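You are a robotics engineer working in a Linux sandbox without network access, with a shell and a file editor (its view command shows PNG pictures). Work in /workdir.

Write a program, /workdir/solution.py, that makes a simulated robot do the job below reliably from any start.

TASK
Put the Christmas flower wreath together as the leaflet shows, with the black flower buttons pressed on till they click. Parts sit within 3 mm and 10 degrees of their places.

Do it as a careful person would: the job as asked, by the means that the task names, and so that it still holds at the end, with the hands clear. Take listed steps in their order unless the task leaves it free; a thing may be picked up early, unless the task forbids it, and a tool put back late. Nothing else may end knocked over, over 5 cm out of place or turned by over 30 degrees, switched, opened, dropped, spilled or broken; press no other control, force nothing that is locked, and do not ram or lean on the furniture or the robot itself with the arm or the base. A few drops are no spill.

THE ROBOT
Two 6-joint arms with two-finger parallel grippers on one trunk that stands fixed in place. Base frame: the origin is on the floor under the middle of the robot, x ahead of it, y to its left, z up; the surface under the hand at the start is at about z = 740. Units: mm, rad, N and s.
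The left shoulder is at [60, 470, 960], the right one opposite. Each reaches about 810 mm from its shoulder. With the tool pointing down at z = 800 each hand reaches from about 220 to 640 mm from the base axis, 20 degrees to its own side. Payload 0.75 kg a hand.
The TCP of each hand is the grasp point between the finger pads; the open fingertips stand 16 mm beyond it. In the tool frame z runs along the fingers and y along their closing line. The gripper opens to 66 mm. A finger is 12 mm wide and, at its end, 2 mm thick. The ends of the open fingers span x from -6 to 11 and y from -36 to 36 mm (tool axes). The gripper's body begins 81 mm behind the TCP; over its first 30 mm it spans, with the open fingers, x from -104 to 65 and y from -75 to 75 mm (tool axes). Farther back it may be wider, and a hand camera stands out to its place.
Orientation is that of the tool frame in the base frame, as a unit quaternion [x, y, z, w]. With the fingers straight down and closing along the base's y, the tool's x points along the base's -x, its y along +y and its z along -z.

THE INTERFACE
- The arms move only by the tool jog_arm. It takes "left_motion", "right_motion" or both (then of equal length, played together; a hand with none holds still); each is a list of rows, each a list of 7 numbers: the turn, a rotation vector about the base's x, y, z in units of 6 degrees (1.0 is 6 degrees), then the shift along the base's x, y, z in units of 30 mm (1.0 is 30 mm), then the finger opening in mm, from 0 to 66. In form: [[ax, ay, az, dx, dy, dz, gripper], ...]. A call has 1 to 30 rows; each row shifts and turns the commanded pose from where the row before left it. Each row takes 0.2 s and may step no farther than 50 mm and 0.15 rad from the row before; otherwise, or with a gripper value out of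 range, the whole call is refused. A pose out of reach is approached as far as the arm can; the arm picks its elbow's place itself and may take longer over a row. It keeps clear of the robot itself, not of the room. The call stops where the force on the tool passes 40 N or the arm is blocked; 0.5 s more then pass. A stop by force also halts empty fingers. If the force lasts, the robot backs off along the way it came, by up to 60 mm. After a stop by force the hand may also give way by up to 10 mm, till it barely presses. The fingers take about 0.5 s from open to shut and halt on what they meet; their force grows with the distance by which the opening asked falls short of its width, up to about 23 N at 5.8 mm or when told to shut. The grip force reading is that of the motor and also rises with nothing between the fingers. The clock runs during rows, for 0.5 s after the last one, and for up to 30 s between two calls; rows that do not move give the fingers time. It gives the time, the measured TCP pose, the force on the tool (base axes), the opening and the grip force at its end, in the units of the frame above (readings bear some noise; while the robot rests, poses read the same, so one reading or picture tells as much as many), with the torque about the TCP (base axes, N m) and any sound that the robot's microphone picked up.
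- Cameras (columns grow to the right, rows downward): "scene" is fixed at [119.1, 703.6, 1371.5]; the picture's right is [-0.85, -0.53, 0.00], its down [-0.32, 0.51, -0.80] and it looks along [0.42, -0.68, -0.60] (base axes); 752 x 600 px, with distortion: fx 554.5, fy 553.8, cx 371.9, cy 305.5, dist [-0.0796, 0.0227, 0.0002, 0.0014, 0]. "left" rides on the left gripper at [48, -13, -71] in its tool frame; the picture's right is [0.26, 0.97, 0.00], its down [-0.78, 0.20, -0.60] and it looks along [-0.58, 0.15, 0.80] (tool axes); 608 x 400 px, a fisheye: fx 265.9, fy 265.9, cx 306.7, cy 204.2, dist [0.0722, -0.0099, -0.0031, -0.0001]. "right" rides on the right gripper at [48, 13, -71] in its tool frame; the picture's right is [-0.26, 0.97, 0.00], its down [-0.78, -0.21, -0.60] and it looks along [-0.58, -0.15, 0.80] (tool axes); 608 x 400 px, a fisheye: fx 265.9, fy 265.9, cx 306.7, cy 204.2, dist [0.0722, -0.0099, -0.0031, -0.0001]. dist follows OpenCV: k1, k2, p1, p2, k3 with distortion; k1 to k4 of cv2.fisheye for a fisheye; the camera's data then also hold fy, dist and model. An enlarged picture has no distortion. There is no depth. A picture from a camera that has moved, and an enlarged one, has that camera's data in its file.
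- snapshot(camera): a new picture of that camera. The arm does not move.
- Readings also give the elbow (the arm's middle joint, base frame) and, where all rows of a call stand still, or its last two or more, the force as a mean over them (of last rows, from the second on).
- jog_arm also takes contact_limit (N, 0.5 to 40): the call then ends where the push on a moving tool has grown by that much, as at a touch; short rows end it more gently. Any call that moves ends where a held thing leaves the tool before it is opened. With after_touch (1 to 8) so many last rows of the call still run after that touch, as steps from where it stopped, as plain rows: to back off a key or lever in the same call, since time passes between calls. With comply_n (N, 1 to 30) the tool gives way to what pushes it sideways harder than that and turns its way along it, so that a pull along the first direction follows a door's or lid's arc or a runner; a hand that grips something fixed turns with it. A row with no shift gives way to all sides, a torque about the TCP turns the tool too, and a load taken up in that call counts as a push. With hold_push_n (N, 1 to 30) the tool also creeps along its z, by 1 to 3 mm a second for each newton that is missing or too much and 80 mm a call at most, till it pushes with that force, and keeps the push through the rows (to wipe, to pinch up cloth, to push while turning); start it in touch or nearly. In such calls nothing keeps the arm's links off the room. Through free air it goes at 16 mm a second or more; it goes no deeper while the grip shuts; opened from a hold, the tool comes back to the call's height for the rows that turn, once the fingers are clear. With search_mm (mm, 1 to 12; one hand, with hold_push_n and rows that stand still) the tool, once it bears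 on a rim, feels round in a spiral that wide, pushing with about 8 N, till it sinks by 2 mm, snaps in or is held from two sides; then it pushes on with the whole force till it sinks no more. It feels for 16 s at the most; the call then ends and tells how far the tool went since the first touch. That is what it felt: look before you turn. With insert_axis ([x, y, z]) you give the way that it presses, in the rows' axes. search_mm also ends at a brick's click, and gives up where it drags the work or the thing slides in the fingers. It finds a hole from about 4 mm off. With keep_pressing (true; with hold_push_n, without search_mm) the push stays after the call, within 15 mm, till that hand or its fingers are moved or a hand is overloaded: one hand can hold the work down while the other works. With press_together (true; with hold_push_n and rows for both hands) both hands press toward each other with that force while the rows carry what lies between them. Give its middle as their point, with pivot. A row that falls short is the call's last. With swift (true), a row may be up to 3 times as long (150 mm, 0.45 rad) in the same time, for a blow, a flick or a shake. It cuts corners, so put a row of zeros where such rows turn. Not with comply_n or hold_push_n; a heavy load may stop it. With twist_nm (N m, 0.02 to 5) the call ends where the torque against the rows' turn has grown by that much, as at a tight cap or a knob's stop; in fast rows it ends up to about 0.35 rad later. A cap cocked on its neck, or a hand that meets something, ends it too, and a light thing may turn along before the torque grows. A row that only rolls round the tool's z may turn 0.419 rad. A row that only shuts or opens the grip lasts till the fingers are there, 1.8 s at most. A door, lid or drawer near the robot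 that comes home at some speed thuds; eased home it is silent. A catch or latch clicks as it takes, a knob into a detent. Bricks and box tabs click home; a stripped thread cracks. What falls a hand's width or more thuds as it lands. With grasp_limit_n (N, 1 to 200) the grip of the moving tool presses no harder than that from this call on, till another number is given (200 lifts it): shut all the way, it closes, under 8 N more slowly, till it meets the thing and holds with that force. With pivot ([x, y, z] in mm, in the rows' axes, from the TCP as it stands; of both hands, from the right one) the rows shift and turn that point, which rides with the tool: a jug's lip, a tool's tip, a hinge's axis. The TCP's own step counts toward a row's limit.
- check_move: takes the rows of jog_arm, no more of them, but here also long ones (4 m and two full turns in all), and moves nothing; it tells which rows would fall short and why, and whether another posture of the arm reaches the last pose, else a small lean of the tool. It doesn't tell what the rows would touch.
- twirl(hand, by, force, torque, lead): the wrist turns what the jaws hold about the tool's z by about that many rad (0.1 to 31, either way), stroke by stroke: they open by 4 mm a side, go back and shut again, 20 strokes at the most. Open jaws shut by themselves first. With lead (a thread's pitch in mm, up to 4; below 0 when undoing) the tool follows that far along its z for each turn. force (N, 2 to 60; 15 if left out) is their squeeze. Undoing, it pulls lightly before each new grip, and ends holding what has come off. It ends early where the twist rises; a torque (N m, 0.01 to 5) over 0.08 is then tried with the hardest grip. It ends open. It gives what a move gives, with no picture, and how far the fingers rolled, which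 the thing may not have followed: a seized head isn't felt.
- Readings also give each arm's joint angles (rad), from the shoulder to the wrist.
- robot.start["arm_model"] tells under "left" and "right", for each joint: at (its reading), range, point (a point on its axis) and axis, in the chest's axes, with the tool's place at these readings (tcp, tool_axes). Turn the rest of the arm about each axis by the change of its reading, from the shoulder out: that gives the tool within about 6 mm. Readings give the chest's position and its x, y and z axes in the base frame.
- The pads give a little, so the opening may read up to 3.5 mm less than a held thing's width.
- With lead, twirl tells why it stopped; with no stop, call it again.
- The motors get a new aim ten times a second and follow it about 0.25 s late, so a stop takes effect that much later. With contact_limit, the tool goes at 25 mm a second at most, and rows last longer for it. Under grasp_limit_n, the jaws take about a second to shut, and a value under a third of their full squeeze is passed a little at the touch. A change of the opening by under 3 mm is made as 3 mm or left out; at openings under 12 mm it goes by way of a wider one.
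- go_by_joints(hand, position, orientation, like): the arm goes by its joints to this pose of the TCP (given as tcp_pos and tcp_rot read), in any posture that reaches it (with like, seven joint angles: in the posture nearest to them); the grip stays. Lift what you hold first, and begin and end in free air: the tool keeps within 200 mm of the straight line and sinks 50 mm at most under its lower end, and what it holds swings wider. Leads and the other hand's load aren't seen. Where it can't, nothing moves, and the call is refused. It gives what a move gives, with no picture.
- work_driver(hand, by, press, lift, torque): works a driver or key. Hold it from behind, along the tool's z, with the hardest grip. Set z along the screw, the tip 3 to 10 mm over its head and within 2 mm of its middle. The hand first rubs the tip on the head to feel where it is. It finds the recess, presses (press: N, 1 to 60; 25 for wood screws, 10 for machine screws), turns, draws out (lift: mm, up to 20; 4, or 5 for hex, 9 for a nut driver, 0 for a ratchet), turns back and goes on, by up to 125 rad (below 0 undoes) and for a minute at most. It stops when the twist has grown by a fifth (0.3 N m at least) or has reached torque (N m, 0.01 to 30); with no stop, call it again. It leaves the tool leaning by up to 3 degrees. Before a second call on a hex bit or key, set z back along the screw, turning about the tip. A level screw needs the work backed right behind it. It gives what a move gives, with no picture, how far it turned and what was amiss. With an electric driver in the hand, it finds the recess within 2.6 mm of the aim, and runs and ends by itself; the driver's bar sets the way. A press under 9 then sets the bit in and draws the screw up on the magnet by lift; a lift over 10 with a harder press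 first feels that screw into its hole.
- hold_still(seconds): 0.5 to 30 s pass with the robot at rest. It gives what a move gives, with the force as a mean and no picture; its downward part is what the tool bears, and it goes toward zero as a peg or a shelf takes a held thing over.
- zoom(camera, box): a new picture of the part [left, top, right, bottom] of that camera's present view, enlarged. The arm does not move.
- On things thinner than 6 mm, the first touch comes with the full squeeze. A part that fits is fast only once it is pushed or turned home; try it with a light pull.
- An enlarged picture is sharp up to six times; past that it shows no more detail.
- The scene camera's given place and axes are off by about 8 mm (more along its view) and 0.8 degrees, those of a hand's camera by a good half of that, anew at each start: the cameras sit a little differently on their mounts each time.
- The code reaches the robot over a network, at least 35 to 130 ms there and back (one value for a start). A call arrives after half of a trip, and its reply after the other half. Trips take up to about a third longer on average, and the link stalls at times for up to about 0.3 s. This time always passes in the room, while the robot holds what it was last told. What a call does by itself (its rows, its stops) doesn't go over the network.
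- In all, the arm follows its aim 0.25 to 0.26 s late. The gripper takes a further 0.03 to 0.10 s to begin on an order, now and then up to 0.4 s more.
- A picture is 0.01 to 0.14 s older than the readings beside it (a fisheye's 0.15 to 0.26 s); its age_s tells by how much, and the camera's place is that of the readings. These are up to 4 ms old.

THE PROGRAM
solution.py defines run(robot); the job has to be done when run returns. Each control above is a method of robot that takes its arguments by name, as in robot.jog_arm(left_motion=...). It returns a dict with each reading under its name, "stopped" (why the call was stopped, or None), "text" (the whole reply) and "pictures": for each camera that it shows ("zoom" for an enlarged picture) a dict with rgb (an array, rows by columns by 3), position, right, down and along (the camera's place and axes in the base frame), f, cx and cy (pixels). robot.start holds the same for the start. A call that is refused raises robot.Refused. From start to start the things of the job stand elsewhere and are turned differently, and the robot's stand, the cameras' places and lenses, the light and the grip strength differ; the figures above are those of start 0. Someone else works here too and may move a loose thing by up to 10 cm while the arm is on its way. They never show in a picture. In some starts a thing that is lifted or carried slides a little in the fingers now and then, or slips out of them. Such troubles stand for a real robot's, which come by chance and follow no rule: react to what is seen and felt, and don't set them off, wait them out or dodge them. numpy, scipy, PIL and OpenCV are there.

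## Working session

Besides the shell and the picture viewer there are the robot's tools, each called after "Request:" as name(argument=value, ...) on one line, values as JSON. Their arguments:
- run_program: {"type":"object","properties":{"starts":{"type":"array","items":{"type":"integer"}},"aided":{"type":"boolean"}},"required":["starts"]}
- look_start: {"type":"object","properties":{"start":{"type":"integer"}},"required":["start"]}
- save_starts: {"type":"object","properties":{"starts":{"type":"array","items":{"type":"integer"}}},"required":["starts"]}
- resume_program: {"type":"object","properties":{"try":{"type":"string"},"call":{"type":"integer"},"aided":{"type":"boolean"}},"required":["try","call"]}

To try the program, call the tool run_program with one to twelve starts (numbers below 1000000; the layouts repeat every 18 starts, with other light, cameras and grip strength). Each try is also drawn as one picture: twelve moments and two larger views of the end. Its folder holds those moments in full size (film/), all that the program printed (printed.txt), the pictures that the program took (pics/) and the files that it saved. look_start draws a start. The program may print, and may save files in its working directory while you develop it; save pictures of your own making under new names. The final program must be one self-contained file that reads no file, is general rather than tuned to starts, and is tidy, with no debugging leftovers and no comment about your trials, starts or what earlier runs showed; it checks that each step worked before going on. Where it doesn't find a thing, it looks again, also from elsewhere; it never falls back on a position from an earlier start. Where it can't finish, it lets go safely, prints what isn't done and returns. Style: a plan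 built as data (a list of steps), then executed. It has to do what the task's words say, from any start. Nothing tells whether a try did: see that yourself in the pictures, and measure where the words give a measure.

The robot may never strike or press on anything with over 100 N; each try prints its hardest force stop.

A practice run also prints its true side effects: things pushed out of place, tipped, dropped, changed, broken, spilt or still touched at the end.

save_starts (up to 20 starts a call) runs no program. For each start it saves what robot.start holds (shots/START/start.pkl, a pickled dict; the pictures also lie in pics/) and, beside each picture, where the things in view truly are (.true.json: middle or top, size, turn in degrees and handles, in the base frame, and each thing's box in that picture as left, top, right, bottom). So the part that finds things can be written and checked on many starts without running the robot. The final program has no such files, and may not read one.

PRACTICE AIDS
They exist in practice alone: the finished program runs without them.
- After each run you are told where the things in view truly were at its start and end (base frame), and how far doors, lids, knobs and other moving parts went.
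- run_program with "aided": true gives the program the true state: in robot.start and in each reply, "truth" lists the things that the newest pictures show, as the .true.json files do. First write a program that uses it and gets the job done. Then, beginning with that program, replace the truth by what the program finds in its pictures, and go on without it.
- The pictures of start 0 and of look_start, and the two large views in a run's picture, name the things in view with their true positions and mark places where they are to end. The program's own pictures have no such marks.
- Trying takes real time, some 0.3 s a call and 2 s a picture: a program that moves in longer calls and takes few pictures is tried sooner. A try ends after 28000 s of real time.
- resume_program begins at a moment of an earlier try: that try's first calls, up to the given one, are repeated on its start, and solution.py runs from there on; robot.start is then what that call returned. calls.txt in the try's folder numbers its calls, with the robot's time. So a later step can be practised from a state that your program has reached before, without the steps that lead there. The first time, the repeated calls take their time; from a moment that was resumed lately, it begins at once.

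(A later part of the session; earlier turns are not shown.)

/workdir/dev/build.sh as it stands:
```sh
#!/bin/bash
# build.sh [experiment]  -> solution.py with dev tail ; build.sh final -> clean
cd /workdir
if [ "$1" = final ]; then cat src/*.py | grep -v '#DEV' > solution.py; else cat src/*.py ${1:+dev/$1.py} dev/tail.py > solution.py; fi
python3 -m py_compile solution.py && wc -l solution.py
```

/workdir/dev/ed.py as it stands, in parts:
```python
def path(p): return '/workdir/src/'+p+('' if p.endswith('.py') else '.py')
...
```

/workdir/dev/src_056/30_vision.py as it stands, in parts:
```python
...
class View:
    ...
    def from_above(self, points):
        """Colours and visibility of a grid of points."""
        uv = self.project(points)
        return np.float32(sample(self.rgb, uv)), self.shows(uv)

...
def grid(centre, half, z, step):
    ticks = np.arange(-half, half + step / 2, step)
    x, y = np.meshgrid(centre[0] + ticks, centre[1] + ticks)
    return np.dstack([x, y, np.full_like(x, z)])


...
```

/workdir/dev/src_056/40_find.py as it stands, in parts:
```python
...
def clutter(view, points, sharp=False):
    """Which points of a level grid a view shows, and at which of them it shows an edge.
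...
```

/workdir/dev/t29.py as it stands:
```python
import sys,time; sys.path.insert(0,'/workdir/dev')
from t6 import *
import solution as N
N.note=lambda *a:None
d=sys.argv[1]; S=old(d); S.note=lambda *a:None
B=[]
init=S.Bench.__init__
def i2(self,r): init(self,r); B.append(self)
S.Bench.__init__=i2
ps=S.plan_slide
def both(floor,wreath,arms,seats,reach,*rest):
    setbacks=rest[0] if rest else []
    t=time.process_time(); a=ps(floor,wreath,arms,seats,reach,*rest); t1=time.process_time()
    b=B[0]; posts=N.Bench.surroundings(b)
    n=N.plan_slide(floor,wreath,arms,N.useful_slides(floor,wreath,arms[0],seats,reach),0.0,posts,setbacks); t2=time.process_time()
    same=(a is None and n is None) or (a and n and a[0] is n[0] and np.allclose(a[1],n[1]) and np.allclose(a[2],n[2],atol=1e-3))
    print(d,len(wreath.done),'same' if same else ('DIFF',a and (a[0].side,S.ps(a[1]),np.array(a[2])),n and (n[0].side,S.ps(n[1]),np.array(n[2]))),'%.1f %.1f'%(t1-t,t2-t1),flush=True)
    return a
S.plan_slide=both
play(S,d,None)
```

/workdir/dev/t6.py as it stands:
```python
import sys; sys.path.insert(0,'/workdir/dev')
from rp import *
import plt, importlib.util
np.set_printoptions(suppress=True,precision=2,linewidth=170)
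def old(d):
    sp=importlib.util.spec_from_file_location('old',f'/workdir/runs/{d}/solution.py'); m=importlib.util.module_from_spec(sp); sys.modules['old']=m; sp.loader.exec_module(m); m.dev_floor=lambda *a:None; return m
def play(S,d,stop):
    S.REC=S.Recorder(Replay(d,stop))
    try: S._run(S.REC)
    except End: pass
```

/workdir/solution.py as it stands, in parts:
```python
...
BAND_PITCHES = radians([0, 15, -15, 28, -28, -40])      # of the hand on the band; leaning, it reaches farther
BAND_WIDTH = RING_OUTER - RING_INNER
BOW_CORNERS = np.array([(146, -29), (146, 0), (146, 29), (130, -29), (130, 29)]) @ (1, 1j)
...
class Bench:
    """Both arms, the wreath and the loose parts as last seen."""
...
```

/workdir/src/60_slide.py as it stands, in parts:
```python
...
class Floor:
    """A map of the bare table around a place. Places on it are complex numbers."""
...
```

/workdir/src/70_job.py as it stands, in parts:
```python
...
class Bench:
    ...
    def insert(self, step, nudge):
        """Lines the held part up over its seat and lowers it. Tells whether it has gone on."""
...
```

```bash
cd /workdir; dev/build.sh; OMP_NUM_THREADS=1 timeout 400 python3 dev/t29.py 050_start504 2>&1 | grep DIFF | cut -c1-400; sed -i 's/^BAND_WIDTH = RING_OUTER - RING_INNER$/BAND_WIDTH = RING_OUTER - RING_INNER - 1.5/' solution.py; OMP_NUM_THREADS=1 timeout 400 python3 dev/t29.py 050_start504 2>&1 | awk '{print $3}' | sort | uniq -c; dev/build.sh final; md5sum solution.py
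```

```text
2192 solution.py
050_start504 10 ('DIFF', ('right', array([-88.37, -41.21,  -9.  ,   0.  ,   0.  , -65.  ]), array([ -8.29, -13.68,   1.05])), ('left', array([ 41.21,  88.37,  -9.  ,   0.  ,   0.  , -25.  ]), array([ -8.29, -13.68,   1.05]))) 0.1 0.1
      1 is
     17 same
2113 solution.py
00ae5056811f23d0df9cf6e3351d3469  solution.py
```

Request:
run_program(starts=[828,936,938,939,942,944,945,947,948,950,951,952])

```text
start 828: the program ran to its end; ended at 1314 s after 899 calls; force stops 0; side effects: none; picture: runs/059_start828/film.png
truly, at the start (base frame, mm): wreath ring middle [527.0, -50.0, 759.0], turned -88.0 degrees; wooden leaf pair middle [363.0, 386.0, 760.0], turned -171.0 degrees; pink wooden flower middle [541.0, 350.0, 760.0], turned 99.0 degrees; holly collar middle [369.0, -314.0, 761.0], turned 131.0 degrees; red battery candle middle [535.0, -248.0, 794.0], turned 101.0 degrees; wooden leaf pair middle [373.0, 323.0, 760.0], turned -171.0 degrees; orange wooden flower middle [455.0, 402.0, 760.0], turned 124.0 degrees; holly collar middle [388.0, -412.0, 761.0], turned 131.0 degrees; red battery candle middle [545.0, -303.0, 794.0], turned 101.0 degrees; wooden leaf pair middle [383.0, 260.0, 760.0], turned -171.0 degrees; teal wooden flower middle [475.0, 275.0, 760.0], turned 149.0 degrees; holly collar middle [458.0, -297.0, 761.0], turned 131.0 degrees; red battery candle middle [556.0, -358.0, 794.0], turned 101.0 degrees; wooden leaf pair middle [393.0, 196.0, 760.0], turned -171.0 degrees; yellow wooden flower middle [559.0, 222.0, 760.0], turned 174.0 degrees; holly collar middle [476.0, -395.0, 761.0], turned 131.0 degrees
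truly, at the end (base frame, mm): wreath ring middle [429.0, -70.0, 759.0], turned -27.0 degrees; wooden leaf pair middle [349.0, -16.0, 758.0], turned 23.0 degrees; pink wooden flower middle [390.0, -148.0, 766.0], turned -116.0 degrees; holly collar middle [405.0, 33.0, 759.0], turned 48.0 degrees; red battery candle middle [342.0, -89.0, 801.0], turned -167.0 degrees; wooden leaf pair middle [479.0, 26.0, 758.0], turned 114.0 degrees; orange wooden flower middle [522.0, -105.0, 766.0], turned -27.0 degrees; holly collar middle [527.0, -30.0, 759.0], turned -41.0 degrees; red battery candle middle [464.0, -152.0, 801.0], turned 41.0 degrees; wooden leaf pair middle [521.0, -104.0, 758.0], turned 23.0 degrees; teal wooden flower middle [480.0, 28.0, 766.0], turned 62.0 degrees; holly collar middle [464.0, -152.0, 759.0], turned 168.0 degrees; red battery candle middle [405.0, 32.0, 801.0], turned 118.0 degrees; wooden leaf pair middle [390.0, -146.0, 758.0], turned -66.0 degrees; yellow wooden flower middle [347.0, -17.0, 766.0], turned -136.0 degrees; holly collar middle [342.0, -89.0, 759.0], turned 77.0 degrees
The wreath is complete.

start 936: the program ran to its end; ended at 1536 s after 1074 calls; force stops 0; side effects: none; picture: runs/059_start936/film.png
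truly, at the start (base frame, mm): wreath ring middle [527.0, -50.0, 759.0], turned -88.0 degrees; wooden leaf pair middle [363.0, 386.0, 760.0], turned -171.0 degrees; pink wooden flower middle [541.0, 351.0, 760.0], turned 99.0 degrees; holly collar middle [369.0, -314.0, 761.0], turned 131.0 degrees; red battery candle middle [535.0, -248.0, 794.0], turned 101.0 degrees; wooden leaf pair middle [373.0, 323.0, 760.0], turned -171.0 degrees; orange wooden flower middle [455.0, 402.0, 760.0], turned 124.0 degrees; holly collar middle [388.0, -412.0, 761.0], turned 131.0 degrees; red battery candle middle [545.0, -303.0, 794.0], turned 101.0 degrees; wooden leaf pair middle [383.0, 260.0, 760.0], turned -171.0 degrees; teal wooden flower middle [474.0, 275.0, 760.0], turned 149.0 degrees; holly collar middle [458.0, -297.0, 761.0], turned 131.0 degrees; red battery candle middle [556.0, -358.0, 794.0], turned 101.0 degrees; wooden leaf pair middle [393.0, 196.0, 760.0], turned -171.0 degrees; yellow wooden flower middle [559.0, 223.0, 760.0], turned 174.0 degrees; holly collar middle [477.0, -395.0, 761.0], turned 131.0 degrees
truly, at the end (base frame, mm): wreath ring middle [438.0, -82.0, 759.0], turned 59.0 degrees; wooden leaf pair middle [378.0, -159.0, 758.0], turned 109.0 degrees; pink wooden flower middle [513.0, -127.0, 766.0], turned -29.0 degrees; holly collar middle [522.0, -52.0, 759.0], turned 15.0 degrees; red battery candle middle [334.0, -99.0, 801.0], turned -157.0 degrees; wooden leaf pair middle [345.0, -26.0, 758.0], turned -162.0 degrees; orange wooden flower middle [478.0, 8.0, 766.0], turned 59.0 degrees; holly collar middle [405.0, 18.0, 759.0], turned -15.0 degrees; red battery candle middle [452.0, -170.0, 801.0], turned 38.0 degrees; wooden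 leaf pair middle [511.0, -126.0, 758.0], turned 21.0 degrees; teal wooden flower middle [343.0, -25.0, 766.0], turned 149.0 degrees; holly collar middle [452.0, -170.0, 759.0], turned 164.0 degrees; red battery candle middle [405.0, 19.0, 801.0], turned 113.0 degrees; wooden leaf pair middle [478.0, 7.0, 758.0], turned -71.0 degrees; yellow wooden flower middle [379.0, -160.0, 766.0], turned -49.0 degrees; holly collar middle [334.0, -99.0, 759.0], turned 134.0 degrees
Setback: the button is out of reach.
The wreath is complete.

start 938: the program ran to its end; ended at 1346 s after 958 calls; force stops 0; side effects: none; picture: runs/059_start938/film.png
truly, at the start (base frame, mm): wreath ring middle [488.0, -1.0, 759.0], turned -93.0 degrees; wooden leaf pair middle [355.0, 399.0, 760.0], turned -180.0 degrees; pink wooden flower middle [525.0, 337.0, 760.0], turned 90.0 degrees; holly collar middle [335.0, -240.0, 761.0], turned 119.0 degrees; red battery candle middle [510.0, -210.0, 794.0], turned 89.0 degrees; wooden leaf pair middle [355.0, 335.0, 760.0], turned -180.0 degrees; orange wooden flower middle [448.0, 400.0, 760.0], turned 115.0 degrees; holly collar middle [332.0, -340.0, 761.0], turned 119.0 degrees; red battery candle middle [509.0, -266.0, 794.0], turned 89.0 degrees; wooden leaf pair middle [355.0, 271.0, 760.0], turned -180.0 degrees; teal wooden flower middle [448.0, 272.0, 760.0], turned 140.0 degrees; holly collar middle [425.0, -242.0, 761.0], turned 119.0 degrees; red battery candle middle [508.0, -322.0, 794.0], turned 89.0 degrees; wooden leaf pair middle [355.0, 207.0, 760.0], turned -180.0 degrees; yellow wooden flower middle [523.0, 207.0, 760.0], turned 165.0 degrees; holly collar middle [422.0, -342.0, 761.0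], turned 119.0 degrees
truly, at the end (base frame, mm): wreath ring middle [372.0, -14.0, 759.0], turned 143.0 degrees; wooden leaf pair middle [424.0, 54.0, 758.0], turned 103.0 degrees; pink wooden flower middle [426.0, 54.0, 766.0], turned -19.0 degrees; red battery candle middle [379.0, -119.0, 801.0], turned 67.0 degrees; wooden leaf pair middle [288.0, 36.0, 758.0], turned -167.0 degrees; holly collar middle [461.0, -10.0, 759.0], turned -52.0 degrees; red battery candle middle [269.0, -36.0, 801.0], turned 126.0 degrees; wooden leaf pair middle [307.0, -100.0, 758.0], turned -80.0 degrees; teal wooden flower middle [307.0, -99.0, 766.0], turned 89.0 degrees; holly collar middle [269.0, -36.0, 759.0], turned 128.0 degrees; red battery candle middle [462.0, -10.0, 801.0], turned 83.0 degrees; wooden leaf pair middle [443.0, -82.0, 758.0], turned -167.0 degrees; yellow wooden flower middle [444.0, -81.0, 766.0], turned 34.0 degrees; holly collar middle [378.0, -119.0, 759.0], turned 158.0 degrees; red battery candle middle [353.0, 73.0, 801.0], turned 97.0 degrees; flower button middle [307.0, -100.0, 777.0], turned -147.0 degrees
Setback: the button is not where it was.
The wreath is complete.

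start 939: the program ran to its end; ended at 721 s after 544 calls; force stops 0; side effects: none; picture: runs/059_start939/film.png
truly, at the start (base frame, mm): wreath ring middle [518.0, 57.0, 759.0], turned 86.0 degrees; wooden leaf pair middle [347.0, 469.0, 760.0], turned -178.0 degrees; pink wooden flower middle [519.0, 412.0, 760.0], turned 92.0 degrees; holly collar middle [359.0, -216.0, 761.0], turned 137.0 degrees; red battery candle middle [517.0, -133.0, 794.0], turned 107.0 degrees; wooden leaf pair middle [349.0, 405.0, 760.0], turned -178.0 degrees; orange wooden flower middle [440.0, 473.0, 760.0], turned 117.0 degrees; holly collar middle [388.0, -312.0, 761.0], turned 137.0 degrees; red battery candle middle [533.0, -187.0, 794.0], turned 107.0 degrees; wooden leaf pair middle [351.0, 341.0, 760.0], turned -178.0 degrees; teal wooden flower middle [444.0, 345.0, 760.0], turned 142.0 degrees; holly collar middle [445.0, -190.0, 761.0], turned 137.0 degrees; red battery candle middle [549.0, -240.0, 794.0], turned 107.0 degrees; wooden leaf pair middle [353.0, 277.0, 760.0], turned -178.0 degrees; yellow wooden flower middle [521.0, 283.0, 760.0], turned 167.0 degrees; holly collar middle [474.0, -286.0, 761.0], turned 137.0 degrees
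truly, at the end (base frame, mm): wreath ring middle [518.0, 57.0, 759.0], turned 86.0 degrees; wooden leaf pair middle [410.0, 66.0, 758.0], turned 46.0 degrees; pink wooden flower middle [519.0, 412.0, 760.0], turned 92.0 degrees; holly collar middle [359.0, -216.0, 761.0], turned 137.0 degrees; red battery candle middle [517.0, -133.0, 794.0], turned 107.0 degrees; wooden leaf pair middle [515.0, 155.0, 758.0], turned 136.0 degrees; orange wooden flower middle [440.0, 473.0, 760.0], turned 117.0 degrees; holly collar middle [388.0, -312.0, 761.0], turned 137.0 degrees; red battery candle middle [533.0, -187.0, 794.0], turned 107.0 degrees; wooden leaf pair middle [351.0, 341.0, 760.0], turned -178.0 degrees; teal wooden flower middle [444.0, 345.0, 760.0], turned 142.0 degrees; holly collar middle [445.0, -190.0, 761.0], turned 137.0 degrees; red battery candle middle [549.0, -240.0, 794.0], turned 107.0 degrees; wooden leaf pair middle [353.0, 277.0, 760.0], turned -178.0 degrees; yellow wooden flower middle [521.0, 283.0, 760.0], turned 167.0 degrees; holly collar middle [474.0, -286.0, 761.0], turned 137.0 degrees
Setback: the ring cannot be brought within reach.
Setback: the ring cannot be brought within reach.
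Setback: the ring cannot be brought within reach.
Setback: the ring cannot be brought within reach.
Setback: the ring cannot be brought within reach.
Setback: the ring cannot be brought within reach.
Setback: the ring cannot be brought within reach.
Setback: the ring cannot be brought within reach.
Setback: the ring cannot be brought within reach.
Setback: the ring cannot be brought within reach.
Setback: the ring cannot be brought within reach.
Setback: the ring cannot be brought within reach.
Setback: the ring cannot be brought within reach.
Setback: the ring cannot be brought within reach.
Setback: the ring cannot be brought within reach.
Setback: the ring cannot be brought within reach.
Stopped, because the ring cannot be brought within reach.
Not mounted: a leaf pair
Not mounted: a leaf pair
Not mounted: pink flower
Not mounted: orange flower
Not mounted: teal flower
Not mounted: yellow flower
Not mounted: a button
Not mounted: a button
Not mounted: a button
Not mounted: a button
Not mounted: a collar
Not mounted: a collar
Not mounted: a collar
Not mounted: a collar
Not mounted: a candle
Not mounted: a candle
Not mounted: a candle
Not mounted: a candle

start 942: the program ran to its end; ended at 1624 s after 1104 calls; force stops 0; side effects: none; picture: runs/059_start942/film.png
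truly, at the start (base frame, mm): wreath ring middle [441.0, 91.0, 759.0], turned -88.0 degrees; wooden leaf pair middle [318.0, 514.0, 760.0], turned 179.0 degrees; pink wooden flower middle [487.0, 449.0, 760.0], turned 89.0 degrees; holly collar middle [363.0, -131.0, 761.0], turned 118.0 degrees; red battery candle middle [540.0, -105.0, 794.0], turned 88.0 degrees; wooden leaf pair middle [317.0, 450.0, 760.0], turned 179.0 degrees; orange wooden flower middle [411.0, 514.0, 760.0], turned 114.0 degrees; holly collar middle [359.0, -231.0, 761.0], turned 118.0 degrees; red battery candle middle [537.0, -161.0, 794.0], turned 88.0 degrees; wooden leaf pair middle [316.0, 386.0, 760.0], turned 179.0 degrees; teal wooden flower middle [408.0, 385.0, 760.0], turned 139.0 degrees; holly collar middle [453.0, -135.0, 761.0], turned 118.0 degrees; red battery candle middle [535.0, -217.0, 794.0], turned 88.0 degrees; wooden leaf pair middle [314.0, 322.0, 760.0], turned 179.0 degrees; yellow wooden flower middle [483.0, 319.0, 760.0], turned 164.0 degrees; holly collar middle [449.0, -235.0, 761.0], turned 118.0 degrees
truly, at the end (base frame, mm): wreath ring middle [390.0, 104.0, 759.0], turned -120.0 degrees; wooden leaf pair middle [315.0, 148.0, 758.0], turned 22.0 degrees; pink wooden flower middle [316.0, 146.0, 766.0], turned -66.0 degrees; holly collar middle [306.0, 74.0, 759.0], turned 75.0 degrees; red battery candle middle [424.0, 5.0, 801.0], turned 117.0 degrees; wooden leaf pair middle [448.0, 183.0, 758.0], turned 110.0 degrees; orange wooden flower middle [352.0, 16.0, 766.0], turned 23.0 degrees; holly collar middle [493.0, 124.0, 759.0], turned -105.0 degrees; red battery candle middle [306.0, 74.0, 801.0], turned 115.0 degrees; wooden leaf pair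 middle [483.0, 50.0, 758.0], turned 20.0 degrees; teal wooden flower middle [485.0, 50.0, 766.0], turned -30.0 degrees; holly collar middle [374.0, 193.0, 759.0], turned -15.0 degrees; red battery candle middle [375.0, 193.0, 801.0], turned 43.0 degrees; wooden leaf pair middle [351.0, 15.0, 758.0], turned -70.0 degrees; yellow wooden flower middle [447.0, 184.0, 766.0], turned 132.0 degrees; holly collar middle [424.0, 5.0, 759.0], turned 165.0 degrees
Setback: the hand does not get down far enough.
Setback: the hand does not get down far enough.
Setback: the hand does not get down far enough.
Setback: the hand does not get down far enough.
The wreath is complete.

start 944: the program ran to its end; ended at 1367 s after 938 calls; force stops 0; side effects: none; picture: runs/059_start944/film.png
truly, at the start (base frame, mm): wreath ring middle [497.0, 39.0, 759.0], turned -77.0 degrees; wooden leaf pair middle [402.0, 467.0, 760.0], turned 176.0 degrees; pink wooden flower middle [567.0, 392.0, 760.0], turned 86.0 degrees; holly collar middle [378.0, -203.0, 761.0], turned 122.0 degrees; red battery candle middle [552.0, -161.0, 794.0], turned 92.0 degrees; wooden leaf pair middle [397.0, 403.0, 760.0], turned 176.0 degrees; orange wooden flower middle [495.0, 461.0, 760.0], turned 111.0 degrees; holly collar middle [382.0, -302.0, 761.0], turned 122.0 degrees; red battery candle middle [554.0, -217.0, 794.0], turned 92.0 degrees; wooden leaf pair middle [392.0, 339.0, 760.0], turned 176.0 degrees; teal wooden flower middle [485.0, 333.0, 760.0], turned 136.0 degrees; holly collar middle [468.0, -199.0, 761.0], turned 122.0 degrees; red battery candle middle [556.0, -273.0, 794.0], turned 92.0 degrees; wooden leaf pair middle [388.0, 276.0, 760.0], turned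 176.0 degrees; yellow wooden flower middle [556.0, 263.0, 760.0], turned 161.0 degrees; holly collar middle [472.0, -299.0, 761.0], turned 122.0 degrees
truly, at the end (base frame, mm): wreath ring middle [420.0, 22.0, 759.0], turned 16.0 degrees; wooden leaf pair middle [324.0, 6.0, 758.0], turned -114.0 degrees; pink wooden flower middle [443.0, -62.0, 766.0], turned -145.0 degrees; holly collar middle [464.0, 118.0, 759.0], turned -118.0 degrees; red battery candle middle [370.0, -52.0, 801.0], turned 93.0 degrees; wooden leaf pair middle [510.0, 60.0, 758.0], turned -114.0 degrees; orange wooden flower middle [512.0, 60.0, 766.0], turned 16.0 degrees; holly collar middle [333.0, 80.0, 759.0], turned 92.0 degrees; red battery candle middle [332.0, 80.0, 801.0], turned 122.0 degrees; wooden leaf pair middle [444.0, -61.0, 758.0], turned -24.0 degrees; teal wooden flower middle [392.0, 125.0, 766.0], turned -38.0 degrees; holly collar middle [371.0, -52.0, 759.0], turned 121.0 degrees; red battery candle middle [502.0, -14.0, 801.0], turned 94.0 degrees; wooden leaf pair middle [391.0, 126.0, 758.0], turned -24.0 degrees; yellow wooden flower middle [324.0, 4.0, 766.0], turned -91.0 degrees; holly collar middle [502.0, -14.0, 759.0], turned -28.0 degrees
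The wreath is complete.

start 945: the program ran to its end; ended at 1481 s after 1018 calls; force stops 0; side effects: none; picture: runs/059_start945/film.png
truly, at the start (base frame, mm): wreath ring middle [528.0, -56.0, 759.0], turned -83.0 degrees; wooden leaf pair middle [367.0, 381.0, 760.0], turned -173.0 degrees; pink wooden flower middle [543.0, 339.0, 760.0], turned 97.0 degrees; holly collar middle [386.0, -290.0, 761.0], turned 117.0 degrees; red battery candle middle [562.0, -263.0, 794.0], turned 87.0 degrees; wooden leaf pair middle [374.0, 318.0, 760.0], turned -173.0 degrees; orange wooden flower middle [460.0, 393.0, 760.0], turned 122.0 degrees; holly collar middle [381.0, -389.0, 761.0], turned 117.0 degrees; red battery candle middle [559.0, -319.0, 794.0], turned 87.0 degrees; wooden leaf pair middle [382.0, 254.0, 760.0], turned -173.0 degrees; teal wooden flower middle [474.0, 266.0, 760.0], turned 147.0 degrees; holly collar middle [475.0, -294.0, 761.0], turned 117.0 degrees; red battery candle middle [557.0, -375.0, 794.0], turned 87.0 degrees; wooden leaf pair middle [389.0, 191.0, 760.0], turned -173.0 degrees; yellow wooden flower middle [556.0, 210.0, 760.0], turned 172.0 degrees; holly collar middle [471.0, -393.0, 761.0], turned 117.0 degrees
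truly, at the end (base frame, mm): wreath ring middle [416.0, -81.0, 759.0], turned -42.0 degrees; wooden leaf pair middle [351.0, -8.0, 758.0], turned 8.0 degrees; pink wooden flower middle [357.0, -146.0, 766.0], turned -133.0 degrees; holly collar middle [417.0, 24.0, 759.0], turned 93.0 degrees; red battery candle middle [326.0, -78.0, 801.0], turned 78.0 degrees; wooden leaf pair middle [487.0, -1.0, 758.0], turned 99.0 degrees; orange wooden flower middle [496.0, -138.0, 766.0], turned -42.0 degrees; holly collar middle [520.0, -67.0, 759.0], turned -56.0 degrees; red battery candle middle [429.0, -170.0, 801.0], turned 122.0 degrees; wooden leaf pair middle [495.0, -137.0, 758.0], turned -171.0 degrees; teal wooden flower middle [489.0, 1.0, 766.0], turned 49.0 degrees; holly collar middle [428.0, -169.0, 759.0], turned 153.0 degrees; red battery candle middle [417.0, 24.0, 801.0], turned 93.0 degrees; wooden leaf pair middle [358.0, -145.0, 758.0], turned -82.0 degrees; yellow wooden flower middle [349.0, -9.0, 766.0], turned -150.0 degrees; holly collar middle [326.0, -78.0, 759.0], turned 64.0 degrees
The wreath is complete.

start 947: the program ran to its end; ended at 1309 s after 876 calls; force stops 0; side effects: none; picture: runs/059_start947/film.png
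truly, at the start (base frame, mm): wreath ring middle [438.0, 83.0, 759.0], turned -92.0 degrees; wooden leaf pair middle [324.0, 537.0, 760.0], turned -175.0 degrees; pink wooden flower middle [498.0, 489.0, 760.0], turned 95.0 degrees; holly collar middle [359.0, -138.0, 761.0], turned 119.0 degrees; red battery candle middle [534.0, -106.0, 794.0], turned 89.0 degrees; wooden leaf pair middle [329.0, 473.0, 760.0], turned -175.0 degrees; orange wooden flower middle [416.0, 546.0, 760.0], turned 120.0 degrees; holly collar middle [358.0, -238.0, 761.0], turned 119.0 degrees; red battery candle middle [534.0, -162.0, 794.0], turned 89.0 degrees; wooden leaf pair middle [334.0, 409.0, 760.0], turned -175.0 degrees; teal wooden flower middle [427.0, 418.0, 760.0], turned 145.0 degrees; holly collar middle [449.0, -139.0, 761.0], turned 119.0 degrees; red battery candle middle [533.0, -218.0, 794.0], turned 89.0 degrees; wooden leaf pair middle [340.0, 345.0, 760.0], turned -175.0 degrees; yellow wooden flower middle [508.0, 360.0, 760.0], turned 170.0 degrees; holly collar middle [448.0, -239.0, 761.0], turned 119.0 degrees
truly, at the end (base frame, mm): wreath ring middle [380.0, 88.0, 759.0], turned 177.0 degrees; wooden leaf pair middle [476.0, 71.0, 758.0], turned 47.0 degrees; pink wooden flower middle [383.0, 173.0, 766.0], turned -130.0 degrees; holly collar middle [444.0, 5.0, 759.0], turned -168.0 degrees; red battery candle middle [306.0, 13.0, 801.0], turned 115.0 degrees; wooden leaf pair middle [385.0, 174.0, 758.0], turned -42.0 degrees; orange wooden flower middle [283.0, 82.0, 766.0], turned -37.0 degrees; holly collar middle [452.0, 142.0, 759.0], turned -78.0 degrees; red battery candle middle [444.0, 5.0, 801.0], turned 114.0 degrees; wooden leaf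 pair middle [374.0, -19.0, 758.0], turned -43.0 degrees; teal wooden flower middle [373.0, -21.0, 766.0], turned -95.0 degrees; holly collar middle [315.0, 150.0, 759.0], turned 12.0 degrees; red battery candle middle [315.0, 150.0, 801.0], turned 70.0 degrees; wooden leaf pair middle [282.0, 83.0, 758.0], turned -135.0 degrees; yellow wooden flower middle [476.0, 73.0, 766.0], turned 70.0 degrees; holly collar middle [307.0, 13.0, 759.0], turned 102.0 degrees
The wreath is complete.

start 948: the program ran to its end; ended at 1750 s after 1231 calls; force stops 0; side effects: none; picture: runs/059_start948/film.png
truly, at the start (base frame, mm): wreath ring middle [540.0, -39.0, 759.0], turned 84.0 degrees; wooden leaf pair middle [432.0, 373.0, 760.0], turned 175.0 degrees; pink wooden flower middle [595.0, 295.0, 760.0], turned 85.0 degrees; holly collar middle [373.0, -304.0, 761.0], turned 127.0 degrees; red battery candle middle [543.0, -250.0, 794.0], turned 97.0 degrees; wooden leaf pair middle [426.0, 309.0, 760.0], turned 175.0 degrees; orange wooden flower middle [525.0, 365.0, 760.0], turned 110.0 degrees; holly collar middle [384.0, -403.0, 761.0], turned 127.0 degrees; red battery candle middle [549.0, -306.0, 794.0], turned 97.0 degrees; wooden leaf pair middle [420.0, 245.0, 760.0], turned 175.0 degrees; teal wooden flower middle [512.0, 238.0, 760.0], turned 135.0 degrees; holly collar middle [462.0, -294.0, 761.0], turned 127.0 degrees; red battery candle middle [556.0, -361.0, 794.0], turned 97.0 degrees; wooden leaf pair middle [414.0, 182.0, 760.0], turned 175.0 degrees; yellow wooden flower middle [581.0, 166.0, 760.0], turned 160.0 degrees; holly collar middle [474.0, -393.0, 761.0], turned 127.0 degrees
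truly, at the end (base frame, mm): wreath ring middle [436.0, -86.0, 759.0], turned 55.0 degrees; wooden leaf pair middle [483.0, 0.0, 758.0], turned 105.0 degrees; pink wooden flower middle [506.0, -134.0, 766.0], turned 109.0 degrees; holly collar middle [523.0, -62.0, 759.0], turned 10.0 degrees; red battery candle middle [332.0, -96.0, 801.0], turned 154.0 degrees; wooden leaf pair middle [348.0, -24.0, 758.0], turned 15.0 degrees; orange wooden flower middle [484.0, 1.0, 766.0], turned 55.0 degrees; holly collar middle [410.0, 16.0, 759.0], turned 40.0 degrees; red battery candle middle [444.0, -175.0, 801.0], turned 49.0 degrees; wooden leaf pair middle [372.0, -159.0, 758.0], turned -75.0 degrees; teal wooden flower middle [350.0, -24.0, 766.0], turned 2.0 degrees; holly collar middle [444.0, -175.0, 759.0], turned 160.0 degrees; red battery candle middle [410.0, 16.0, 801.0], turned 109.0 degrees; wooden leaf pair middle [507.0, -135.0, 758.0], turned -165.0 degrees; yellow wooden flower middle [373.0, -160.0, 766.0], turned -52.0 degrees; holly collar middle [331.0, -96.0, 759.0], turned -170.0 degrees
Setback: the ring cannot be brought within reach.
Setback: the ring cannot be brought within reach.
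Setback: the ring cannot be brought within reach.
Setback: the ring cannot be brought within reach.
Setback: the ring cannot be brought within reach.
Setback: the ring cannot be brought within reach.
Setback: the ring cannot be brought within reach.
Setback: the ring cannot be brought within reach.
Setback: the ring cannot be brought within reach.
Setback: the ring cannot be brought within reach.
Setback: what looked like a button is none.
The wreath is complete.

start 950: the program ran to its end; ended at 1274 s after 893 calls; force stops 0; side effects: none; picture: runs/059_start950/film.png
truly, at the start (base frame, mm): wreath ring middle [513.0, 59.0, 759.0], turned 178.0 degrees; wooden leaf pair middle [341.0, 486.0, 760.0], turned -179.0 degrees; pink wooden flower middle [512.0, 427.0, 760.0], turned 91.0 degrees; holly collar middle [313.0, -178.0, 761.0], turned 117.0 degrees; red battery candle middle [489.0, -152.0, 794.0], turned 87.0 degrees; wooden leaf pair middle [342.0, 422.0, 760.0], turned -179.0 degrees; orange wooden flower middle [434.0, 489.0, 760.0], turned 116.0 degrees; holly collar middle [308.0, -278.0, 761.0], turned 117.0 degrees; red battery candle middle [487.0, -208.0, 794.0], turned 87.0 degrees; wooden leaf pair middle [344.0, 358.0, 760.0], turned -179.0 degrees; teal wooden flower middle [436.0, 361.0, 760.0], turned 141.0 degrees; holly collar middle [403.0, -182.0, 761.0], turned 117.0 degrees; red battery candle middle [484.0, -264.0, 794.0], turned 87.0 degrees; wooden leaf pair middle [345.0, 294.0, 760.0], turned -179.0 degrees; yellow wooden flower middle [513.0, 298.0, 760.0], turned 166.0 degrees; holly collar middle [398.0, -282.0, 761.0], turned 117.0 degrees
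truly, at the end (base frame, mm): wreath ring middle [379.0, 33.0, 759.0], turned 18.0 degrees; wooden leaf pair middle [468.0, 74.0, 758.0], turned -111.0 degrees; pink wooden flower middle [407.0, -47.0, 766.0], turned 72.0 degrees; holly collar middle [290.0, 88.0, 759.0], turned -27.0 degrees; red battery candle middle [332.0, -43.0, 801.0], turned 65.0 degrees; wooden leaf pair middle [284.0, 14.0, 758.0], turned -112.0 degrees; orange wooden flower middle [467.0, 75.0, 766.0], turned 160.0 degrees; holly collar middle [420.0, 130.0, 759.0], turned 3.0 degrees; red battery candle middle [290.0, 88.0, 801.0], turned 154.0 degrees; wooden leaf pair middle [406.0, -49.0, 758.0], turned 158.0 degrees; teal wooden flower middle [348.0, 135.0, 766.0], turned -37.0 degrees; holly collar middle [332.0, -43.0, 759.0], turned -177.0 degrees; red battery candle middle [463.0, 0.0, 801.0], turned 110.0 degrees; wooden leaf pair middle [346.0, 136.0, 758.0], turned 158.0 degrees; yellow wooden flower middle [284.0, 12.0, 766.0], turned -93.0 degrees; holly collar middle [463.0, 0.0, 759.0], turned -147.0 degrees
The wreath is complete.

start 951: the program ran to its end; ended at 1726 s after 1146 calls; force stops 0; side effects: none; picture: runs/059_start951/film.png
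truly, at the start (base frame, mm): wreath ring middle [438.0, 117.0, 759.0], turned -177.0 degrees; wooden leaf pair middle [358.0, 517.0, 760.0], turned -178.0 degrees; pink wooden flower middle [530.0, 461.0, 760.0], turned 92.0 degrees; holly collar middle [358.0, -123.0, 761.0], turned 109.0 degrees; red battery candle middle [537.0, -122.0, 794.0], turned 79.0 degrees; wooden leaf pair middle [361.0, 453.0, 760.0], turned -178.0 degrees; orange wooden flower middle [451.0, 522.0, 760.0], turned 117.0 degrees; holly collar middle [340.0, -221.0, 761.0], turned 109.0 degrees; red battery candle middle [526.0, -177.0, 794.0], turned 79.0 degrees; wooden leaf pair middle [363.0, 389.0, 760.0], turned -178.0 degrees; teal wooden flower middle [456.0, 394.0, 760.0], turned 142.0 degrees; holly collar middle [447.0, -140.0, 761.0], turned 109.0 degrees; red battery candle middle [516.0, -232.0, 794.0], turned 79.0 degrees; wooden leaf pair middle [365.0, 325.0, 760.0], turned -178.0 degrees; yellow wooden flower middle [534.0, 332.0, 760.0], turned 167.0 degrees; holly collar middle [428.0, -238.0, 761.0], turned 109.0 degrees
truly, at the end (base frame, mm): wreath ring middle [400.0, 103.0, 759.0], turned 143.0 degrees; wooden leaf pair middle [452.0, 171.0, 758.0], turned 103.0 degrees; pink wooden flower middle [451.0, 170.0, 766.0], turned -160.0 degrees; holly collar middle [380.0, 190.0, 759.0], turned -22.0 degrees; red battery candle middle [297.0, 80.0, 801.0], turned 119.0 degrees; wooden leaf pair middle [317.0, 152.0, 758.0], turned 12.0 degrees; orange wooden flower middle [315.0, 154.0, 766.0], turned 143.0 degrees; holly collar middle [407.0, -2.0, 759.0], turned 158.0 degrees; red battery candle middle [490.0, 107.0, 801.0], turned -136.0 degrees; wooden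 leaf pair middle [335.0, 17.0, 758.0], turned -77.0 degrees; teal wooden flower middle [334.0, 15.0, 766.0], turned -128.0 degrees; holly collar middle [490.0, 107.0, 759.0], turned -112.0 degrees; red battery candle middle [407.0, -2.0, 801.0], turned -107.0 degrees; wooden leaf pair middle [471.0, 36.0, 758.0], turned -167.0 degrees; yellow wooden flower middle [470.0, 36.0, 766.0], turned 178.0 degrees; holly collar middle [298.0, 80.0, 759.0], turned 71.0 degrees
Setback: the hand does not get down far enough.
Setback: the hand does not get down far enough.
Setback: the hand does not get down far enough.
The wreath is complete.

start 952: the program ran to its end; ended at 1477 s after 1022 calls; force stops 0; side effects: none; picture: runs/059_start952/film.png
truly, at the start (base frame, mm): wreath ring middle [459.0, 77.0, 759.0], turned 84.0 degrees; wooden leaf pair middle [400.0, 476.0, 760.0], turned -180.0 degrees; pink wooden flower middle [570.0, 414.0, 760.0], turned 90.0 degrees; holly collar middle [371.0, -191.0, 761.0], turned 121.0 degrees; red battery candle middle [545.0, -154.0, 794.0], turned 91.0 degrees; wooden leaf pair middle [400.0, 412.0, 760.0], turned -180.0 degrees; orange wooden flower middle [493.0, 478.0, 760.0], turned 115.0 degrees; holly collar middle [373.0, -291.0, 761.0], turned 121.0 degrees; red battery candle middle [546.0, -210.0, 794.0], turned 91.0 degrees; wooden leaf pair middle [400.0, 348.0, 760.0], turned -180.0 degrees; teal wooden flower middle [493.0, 349.0, 760.0], turned 140.0 degrees; holly collar middle [461.0, -190.0, 761.0], turned 121.0 degrees; red battery candle middle [547.0, -266.0, 794.0], turned 91.0 degrees; wooden leaf pair middle [400.0, 284.0, 760.0], turned -180.0 degrees; yellow wooden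 flower middle [568.0, 285.0, 760.0], turned 165.0 degrees; holly collar middle [463.0, -290.0, 761.0], turned 121.0 degrees
truly, at the end (base frame, mm): wreath ring middle [410.0, 22.0, 759.0], turned -167.0 degrees; wooden leaf pair middle [435.0, -84.0, 758.0], turned 153.0 degrees; pink wooden flower middle [391.0, 104.0, 766.0], turned -114.0 degrees; holly collar middle [362.0, -71.0, 759.0], turned 58.0 degrees; red battery candle middle [362.0, -71.0, 801.0], turned 69.0 degrees; wooden leaf pair middle [318.0, -11.0, 758.0], turned -117.0 degrees; orange wooden flower middle [317.0, -12.0, 766.0], turned -167.0 degrees; holly collar middle [330.0, 63.0, 759.0], turned 89.0 degrees; red battery candle middle [331.0, 62.0, 801.0], turned 118.0 degrees; wooden leaf pair middle [508.0, 33.0, 758.0], turned 63.0 degrees; teal wooden flower middle [436.0, -85.0, 766.0], turned -77.0 degrees; holly collar middle [464.0, 93.0, 759.0], turned -122.0 degrees; red battery candle middle [496.0, -40.0, 801.0], turned 88.0 degrees; wooden leaf pair middle [391.0, 106.0, 758.0], turned -26.0 degrees; yellow wooden flower middle [508.0, 35.0, 766.0], turned 82.0 degrees; holly collar middle [496.0, -40.0, 759.0], turned -32.0 degrees
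Setback: the button is not where it was.
The wreath is complete.
```

```bash
cd /workdir; cp -r src dev/src_059; cp solution.py dev/solution_059.py; cat > dev/x10.py <<'E'

# experiment: stop after three failures to bring the ring
_ns=Bench.next_seat; _fails=[]
def _next(self,steps):
    try: return _ns(self,steps)
    except Trouble as e:
        if 'brought' in str(e):
            _fails.append(1)
            if len(_fails)>=3: raise RuntimeError('enough')
        raise
Bench.next_seat=_next
E
dev/build.sh x10
```

```text
2203 solution.py
```

Request:
run_program(starts=[939,948])

```text
start 939: the program ran to its end; ended at 232 s after 166 calls; force stops 0; side effects: none; picture: runs/060_start939/film.png
truly, at the start (base frame, mm): wreath ring middle [518.0, 57.0, 759.0], turned 86.0 degrees; wooden leaf pair middle [347.0, 469.0, 760.0], turned -178.0 degrees; pink wooden flower middle [519.0, 412.0, 760.0], turned 92.0 degrees; holly collar middle [359.0, -216.0, 761.0], turned 137.0 degrees; red battery candle middle [517.0, -133.0, 794.0], turned 107.0 degrees; wooden leaf pair middle [349.0, 405.0, 760.0], turned -178.0 degrees; orange wooden flower middle [440.0, 473.0, 760.0], turned 117.0 degrees; holly collar middle [388.0, -312.0, 761.0], turned 137.0 degrees; red battery candle middle [533.0, -187.0, 794.0], turned 107.0 degrees; wooden leaf pair middle [351.0, 341.0, 760.0], turned -178.0 degrees; teal wooden flower middle [444.0, 345.0, 760.0], turned 142.0 degrees; holly collar middle [445.0, -190.0, 761.0], turned 137.0 degrees; red battery candle middle [549.0, -240.0, 794.0], turned 107.0 degrees; wooden leaf pair middle [353.0, 277.0, 760.0], turned -178.0 degrees; yellow wooden flower middle [521.0, 283.0, 760.0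], turned 167.0 degrees; holly collar middle [474.0, -286.0, 761.0], turned 137.0 degrees
truly, at the end (base frame, mm): wreath ring middle [518.0, 57.0, 759.0], turned 86.0 degrees; wooden leaf pair middle [411.0, 65.0, 758.0], turned 46.0 degrees; pink wooden flower middle [519.0, 412.0, 760.0], turned 92.0 degrees; holly collar middle [359.0, -216.0, 761.0], turned 137.0 degrees; red battery candle middle [517.0, -133.0, 794.0], turned 107.0 degrees; wooden leaf pair middle [514.0, 155.0, 758.0], turned 136.0 degrees; orange wooden flower middle [440.0, 473.0, 760.0], turned 117.0 degrees; holly collar middle [388.0, -312.0, 761.0], turned 137.0 degrees; red battery candle middle [533.0, -187.0, 794.0], turned 107.0 degrees; wooden leaf pair middle [351.0, 341.0, 760.0], turned -178.0 degrees; teal wooden flower middle [444.0, 345.0, 760.0], turned 142.0 degrees; holly collar middle [445.0, -190.0, 761.0], turned 137.0 degrees; red battery candle middle [549.0, -240.0, 794.0], turned 107.0 degrees; wooden leaf pair middle [353.0, 277.0, 760.0], turned -178.0 degrees; yellow wooden flower middle [521.0, 283.0, 760.0], turned 167.0 degrees; holly collar middle [474.0, -286.0, 761.0], turned 137.0 degrees
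Setback: the ring cannot be brought within reach.
Setback: the ring cannot be brought within reach.
last):
  File "solution.py", line 2194, in run
    try: _run(REC)
         ~~~~^^^^^
  File "solution.py", line 2140, in run
    bench.work_through(PLAN)
    ~~~~~~~~~~~~~~~~~~^^^^^^
  File "solution.py", line 2085, in work_through
    self.advance(todo)
    ~~~~~~~~~~~~^^^^^^
  File "solution.py", line 2028, in advance
    step = self.next_seat([step for step in todo if any(p.side == self.arm.side for p in self.loose([step]))])
  File "solution.py", line 2157, in _next
    if len(_fails)>=3: raise RuntimeError('enough')
                       ^^^^^^^^^^^^^^^^^^^^^^^^^^^^
RuntimeError: enough

start 948: the program ran to its end; ended at 158 s after 114 calls; force stops 0; side effects: none; picture: runs/060_start948/film.png
truly, at the start (base frame, mm): wreath ring middle [540.0, -39.0, 759.0], turned 84.0 degrees; wooden leaf pair middle [432.0, 373.0, 760.0], turned 175.0 degrees; pink wooden flower middle [595.0, 295.0, 760.0], turned 85.0 degrees; holly collar middle [373.0, -304.0, 761.0], turned 127.0 degrees; red battery candle middle [543.0, -250.0, 794.0], turned 97.0 degrees; wooden leaf pair middle [426.0, 309.0, 760.0], turned 175.0 degrees; orange wooden flower middle [525.0, 365.0, 760.0], turned 110.0 degrees; holly collar middle [384.0, -403.0, 761.0], turned 127.0 degrees; red battery candle middle [549.0, -306.0, 794.0], turned 97.0 degrees; wooden leaf pair middle [420.0, 245.0, 760.0], turned 175.0 degrees; teal wooden flower middle [512.0, 238.0, 760.0], turned 135.0 degrees; holly collar middle [462.0, -294.0, 761.0], turned 127.0 degrees; red battery candle middle [556.0, -361.0, 794.0], turned 97.0 degrees; wooden leaf pair middle [414.0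, 182.0, 760.0], turned 175.0 degrees; yellow wooden flower middle [581.0, 166.0, 760.0], turned 160.0 degrees; holly collar middle [474.0, -393.0, 761.0], turned 127.0 degrees
truly, at the end (base frame, mm): wreath ring middle [540.0, -39.0, 759.0], turned 84.0 degrees; wooden leaf pair middle [432.0, 373.0, 760.0], turned 175.0 degrees; pink wooden flower middle [595.0, 295.0, 760.0], turned 85.0 degrees; holly collar middle [373.0, -304.0, 761.0], turned 127.0 degrees; red battery candle middle [543.0, -250.0, 794.0], turned 97.0 degrees; wooden leaf pair middle [426.0, 309.0, 760.0], turned 175.0 degrees; orange wooden flower middle [525.0, 365.0, 760.0], turned 110.0 degrees; holly collar middle [384.0, -403.0, 761.0], turned 127.0 degrees; red battery candle middle [549.0, -306.0, 794.0], turned 97.0 degrees; wooden leaf pair middle [420.0, 245.0, 760.0], turned 175.0 degrees; teal wooden flower middle [512.0, 238.0, 760.0], turned 135.0 degrees; holly collar middle [462.0, -294.0, 761.0], turned 127.0 degrees; red battery candle middle [556.0, -361.0, 794.0], turned 97.0 degrees; wooden leaf pair middle [414.0, 182.0, 760.0], turned 175.0 degrees; yellow wooden flower middle [581.0, 166.0, 760.0], turned 160.0 degrees; holly collar middle [474.0, -393.0, 761.0], turned 127.0 degrees
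Setback: the ring cannot be brought within reach.
Setback: the ring cannot be brought within reach.
last):
  File "solution.py", line 2194, in run
    try: _run(REC)
         ~~~~^^^^^
  File "solution.py", line 2140, in run
    bench.work_through(PLAN)
    ~~~~~~~~~~~~~~~~~~^^^^^^
  File "solution.py", line 2085, in work_through
    self.advance(todo)
    ~~~~~~~~~~~~^^^^^^
  File "solution.py", line 2028, in advance
    step = self.next_seat([step for step in todo if any(p.side == self.arm.side for p in self.loose([step]))])
  File "solution.py", line 2157, in _next
    if len(_fails)>=3: raise RuntimeError('enough')
                       ^^^^^^^^^^^^^^^^^^^^^^^^^^^^
RuntimeError: enough
```

```bash
cd /workdir; for s in 939 948; do echo == $s; grep -E "slides|plan|blind|twist|leaflet" runs/060_start$s/notes.txt | cut -c1-120 | head -24; done; python3 - <<'E'
import cv2,numpy as np,glob
rows=[]
for s in (939,948):
    fs=sorted(glob.glob(f'runs/060_start{s}/floor*.png'))[:2]
    rows.append(np.hstack([cv2.putText(cv2.resize(cv2.imread(f),None,fx=1.6,fy=1.6,interpolation=cv2.INTER_NEAREST),f'{s} '+f[-7:-4],(5,20),0,0.6,(255,0,0),2) for f in fs]))
cv2.imwrite('pics/fl060.png',np.vstack(rows))
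E
```

```text
== 939
[21 29] leaflet [687.    93.     0.04]
[38 52] leaflet [690.    78.     0.04]
[105 152] twist 0.00 -1.25 [0.7  0.79 0.37 0.42]
[105 152] blind [312.25  -9.29]
[108 156] slides inf 0 7 17 0
[108 156] plan 0.00 inf None 0
[108 156] plan 15.00 inf None 0
[108 156] plan -15.00 inf None 0
[108 156] plan 28.00 inf None 0
[108 156] plan -28.00 inf None 0
[108 156] plan -40.00 inf None 0
[134 189] twist -1.25 0.07 [0.78 0.52 0.46 0.27]
[134 189] blind [291.9  -27.45]
[137 193] slides inf 0 7 23 0
[137 193] plan 0.00 inf None 0
[137 193] plan 15.00 inf None 0
[137 193] plan -15.00 inf None 0
[137 193] plan 28.00 inf None 0
[137 193] plan -28.00 inf None 0
[137 193] plan -40.00 inf None 0
[163 228] twist -1.18 -0.02 [0.39 0.55 0.18 0.47]
[163 228] blind [282.13 -25.36]
[166 232] slides inf 0 7 29 0
[166 232] plan 0.00 inf None 0
== 948
[24 33] leaflet [738.   -42.     0.04]
[41 56] leaflet [738.   -60.    -0.02]
[59 82] twist 0.00 1.32 [1.01 1.14 1.73 0.39]
[59 82] blind [ 292.95 -104.51]
[62 86] slides inf 0 6.37 0 0
[62 86] plan 0.00 inf None 0
[62 86] plan 15.00 inf None 0
[62 86] plan -15.00 inf None 0
[62 86] plan 28.00 inf None 0
[62 86] plan -28.00 inf None 0
[62 86] plan -40.00 inf None 0
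[85 118] twist 1.32 0.24 [0.82 1.33 1.53 0.72]
[85 118] blind [ 293.6  -102.35]
[88 122] slides inf 0 7 0 0
[88 122] plan 0.00 inf None 0
[88 122] plan 15.00 inf None 0
[88 122] plan -15.00 inf None 0
[88 122] plan 28.00 inf None 0
[88 122] plan -28.00 inf None 0
[88 122] plan -40.00 inf None 0
[111 154] twist 1.56 -0.13 [0.89 1.11 1.25 0.39]
[111 154] blind [ 291.12 -103.99]
[114 158] slides inf 0 7 0 0
[114 158] plan 0.00 inf None 0
```

View /workdir/pics/fl060.png

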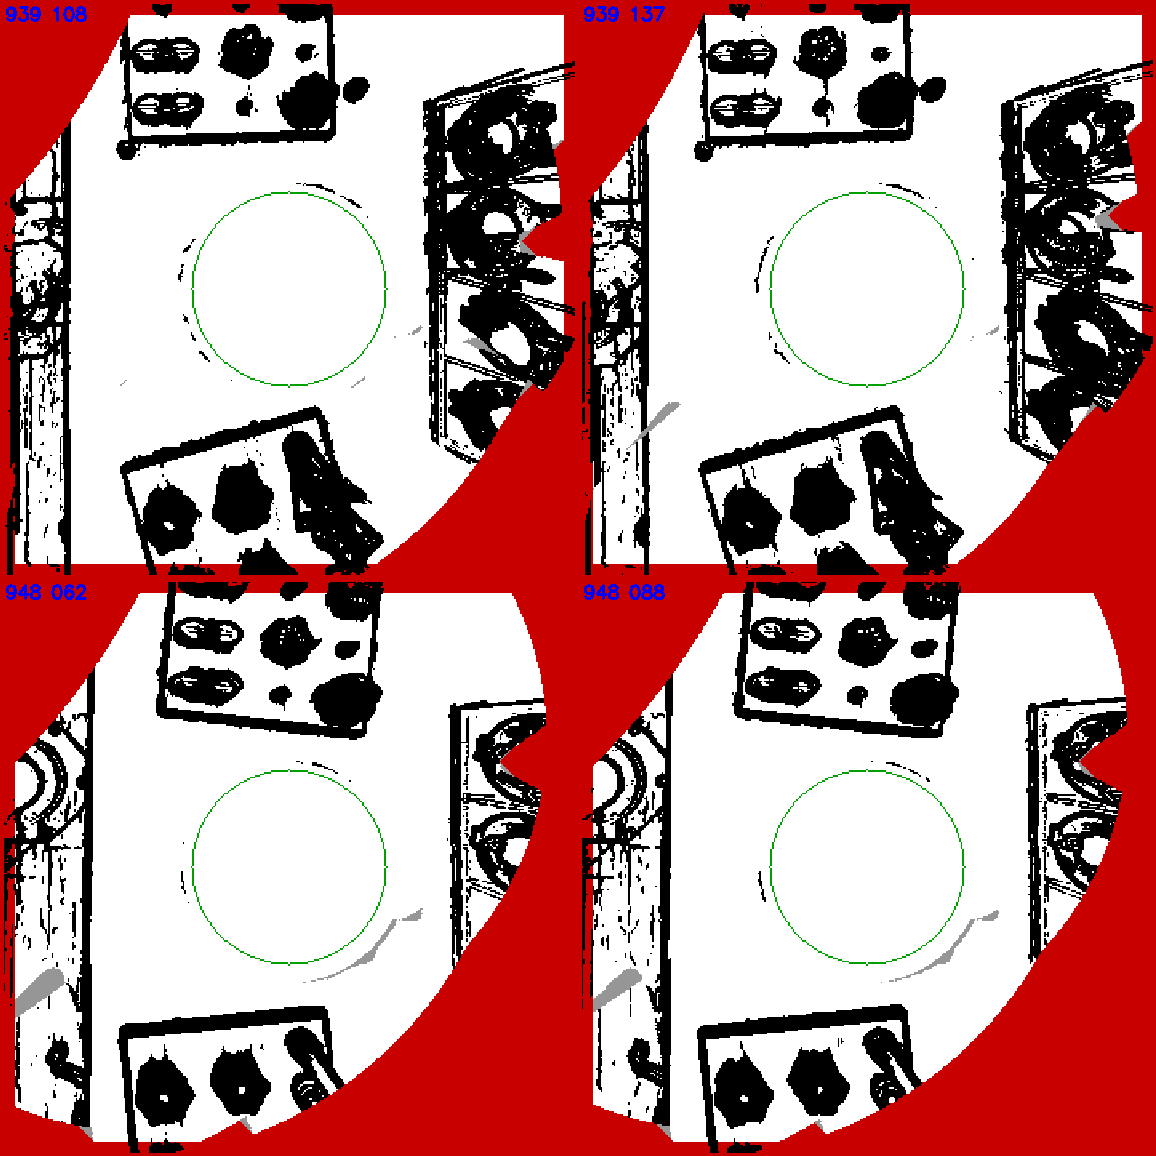

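```bash
cd /workdir; cat > dev/t31.py <<'E'
import sys,time; sys.path.insert(0,'/workdir/dev')
from t6 import *
rows=[]
for d,call in (('060_start939',137),('060_start948',88)):
    S=old(d); S.ECHO=False; ims=[]
    add=S.Floor.add
    def add2(self,view):
        if S.REC.n>=call-3:
            pts=S.grid(self.points[180,180,:2],190,S.TABLE+2,1.0)
            im,seen=view.from_above(pts); im=np.clip(im,0,255).astype(np.uint8)[:,:,::-1].copy()
            im[~seen]=(im[~seen]*0.5+(70,0,0)).astype(np.uint8)
            _,e=S.clutter(view,self.points); 
            for p in self.points[e]:
                q=(p[:2]-pts[0,0,:2]).round().astype(int)
                if 0<=q.min() and q.max()<len(pts): im[q[1],q[0]]=(255,0,255)
            ims.append(im[::-1])
        add(self,view)
    S.Floor.add=add2
    try: play(S,d,call+1)
    except RuntimeError: pass
    rows.append(np.hstack(ims[-5:]))
cv2.imwrite('/workdir/pics/t31.png',np.vstack(rows))
E
cd /tmp && python3 /workdir/dev/t31.py 2>&1 | tail -5
```

```text
Setback: the ring cannot be brought within reach.
Setback: the ring cannot be brought within reach.
Setback: the ring cannot be brought within reach.
Setback: the ring cannot be brought within reach.
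```

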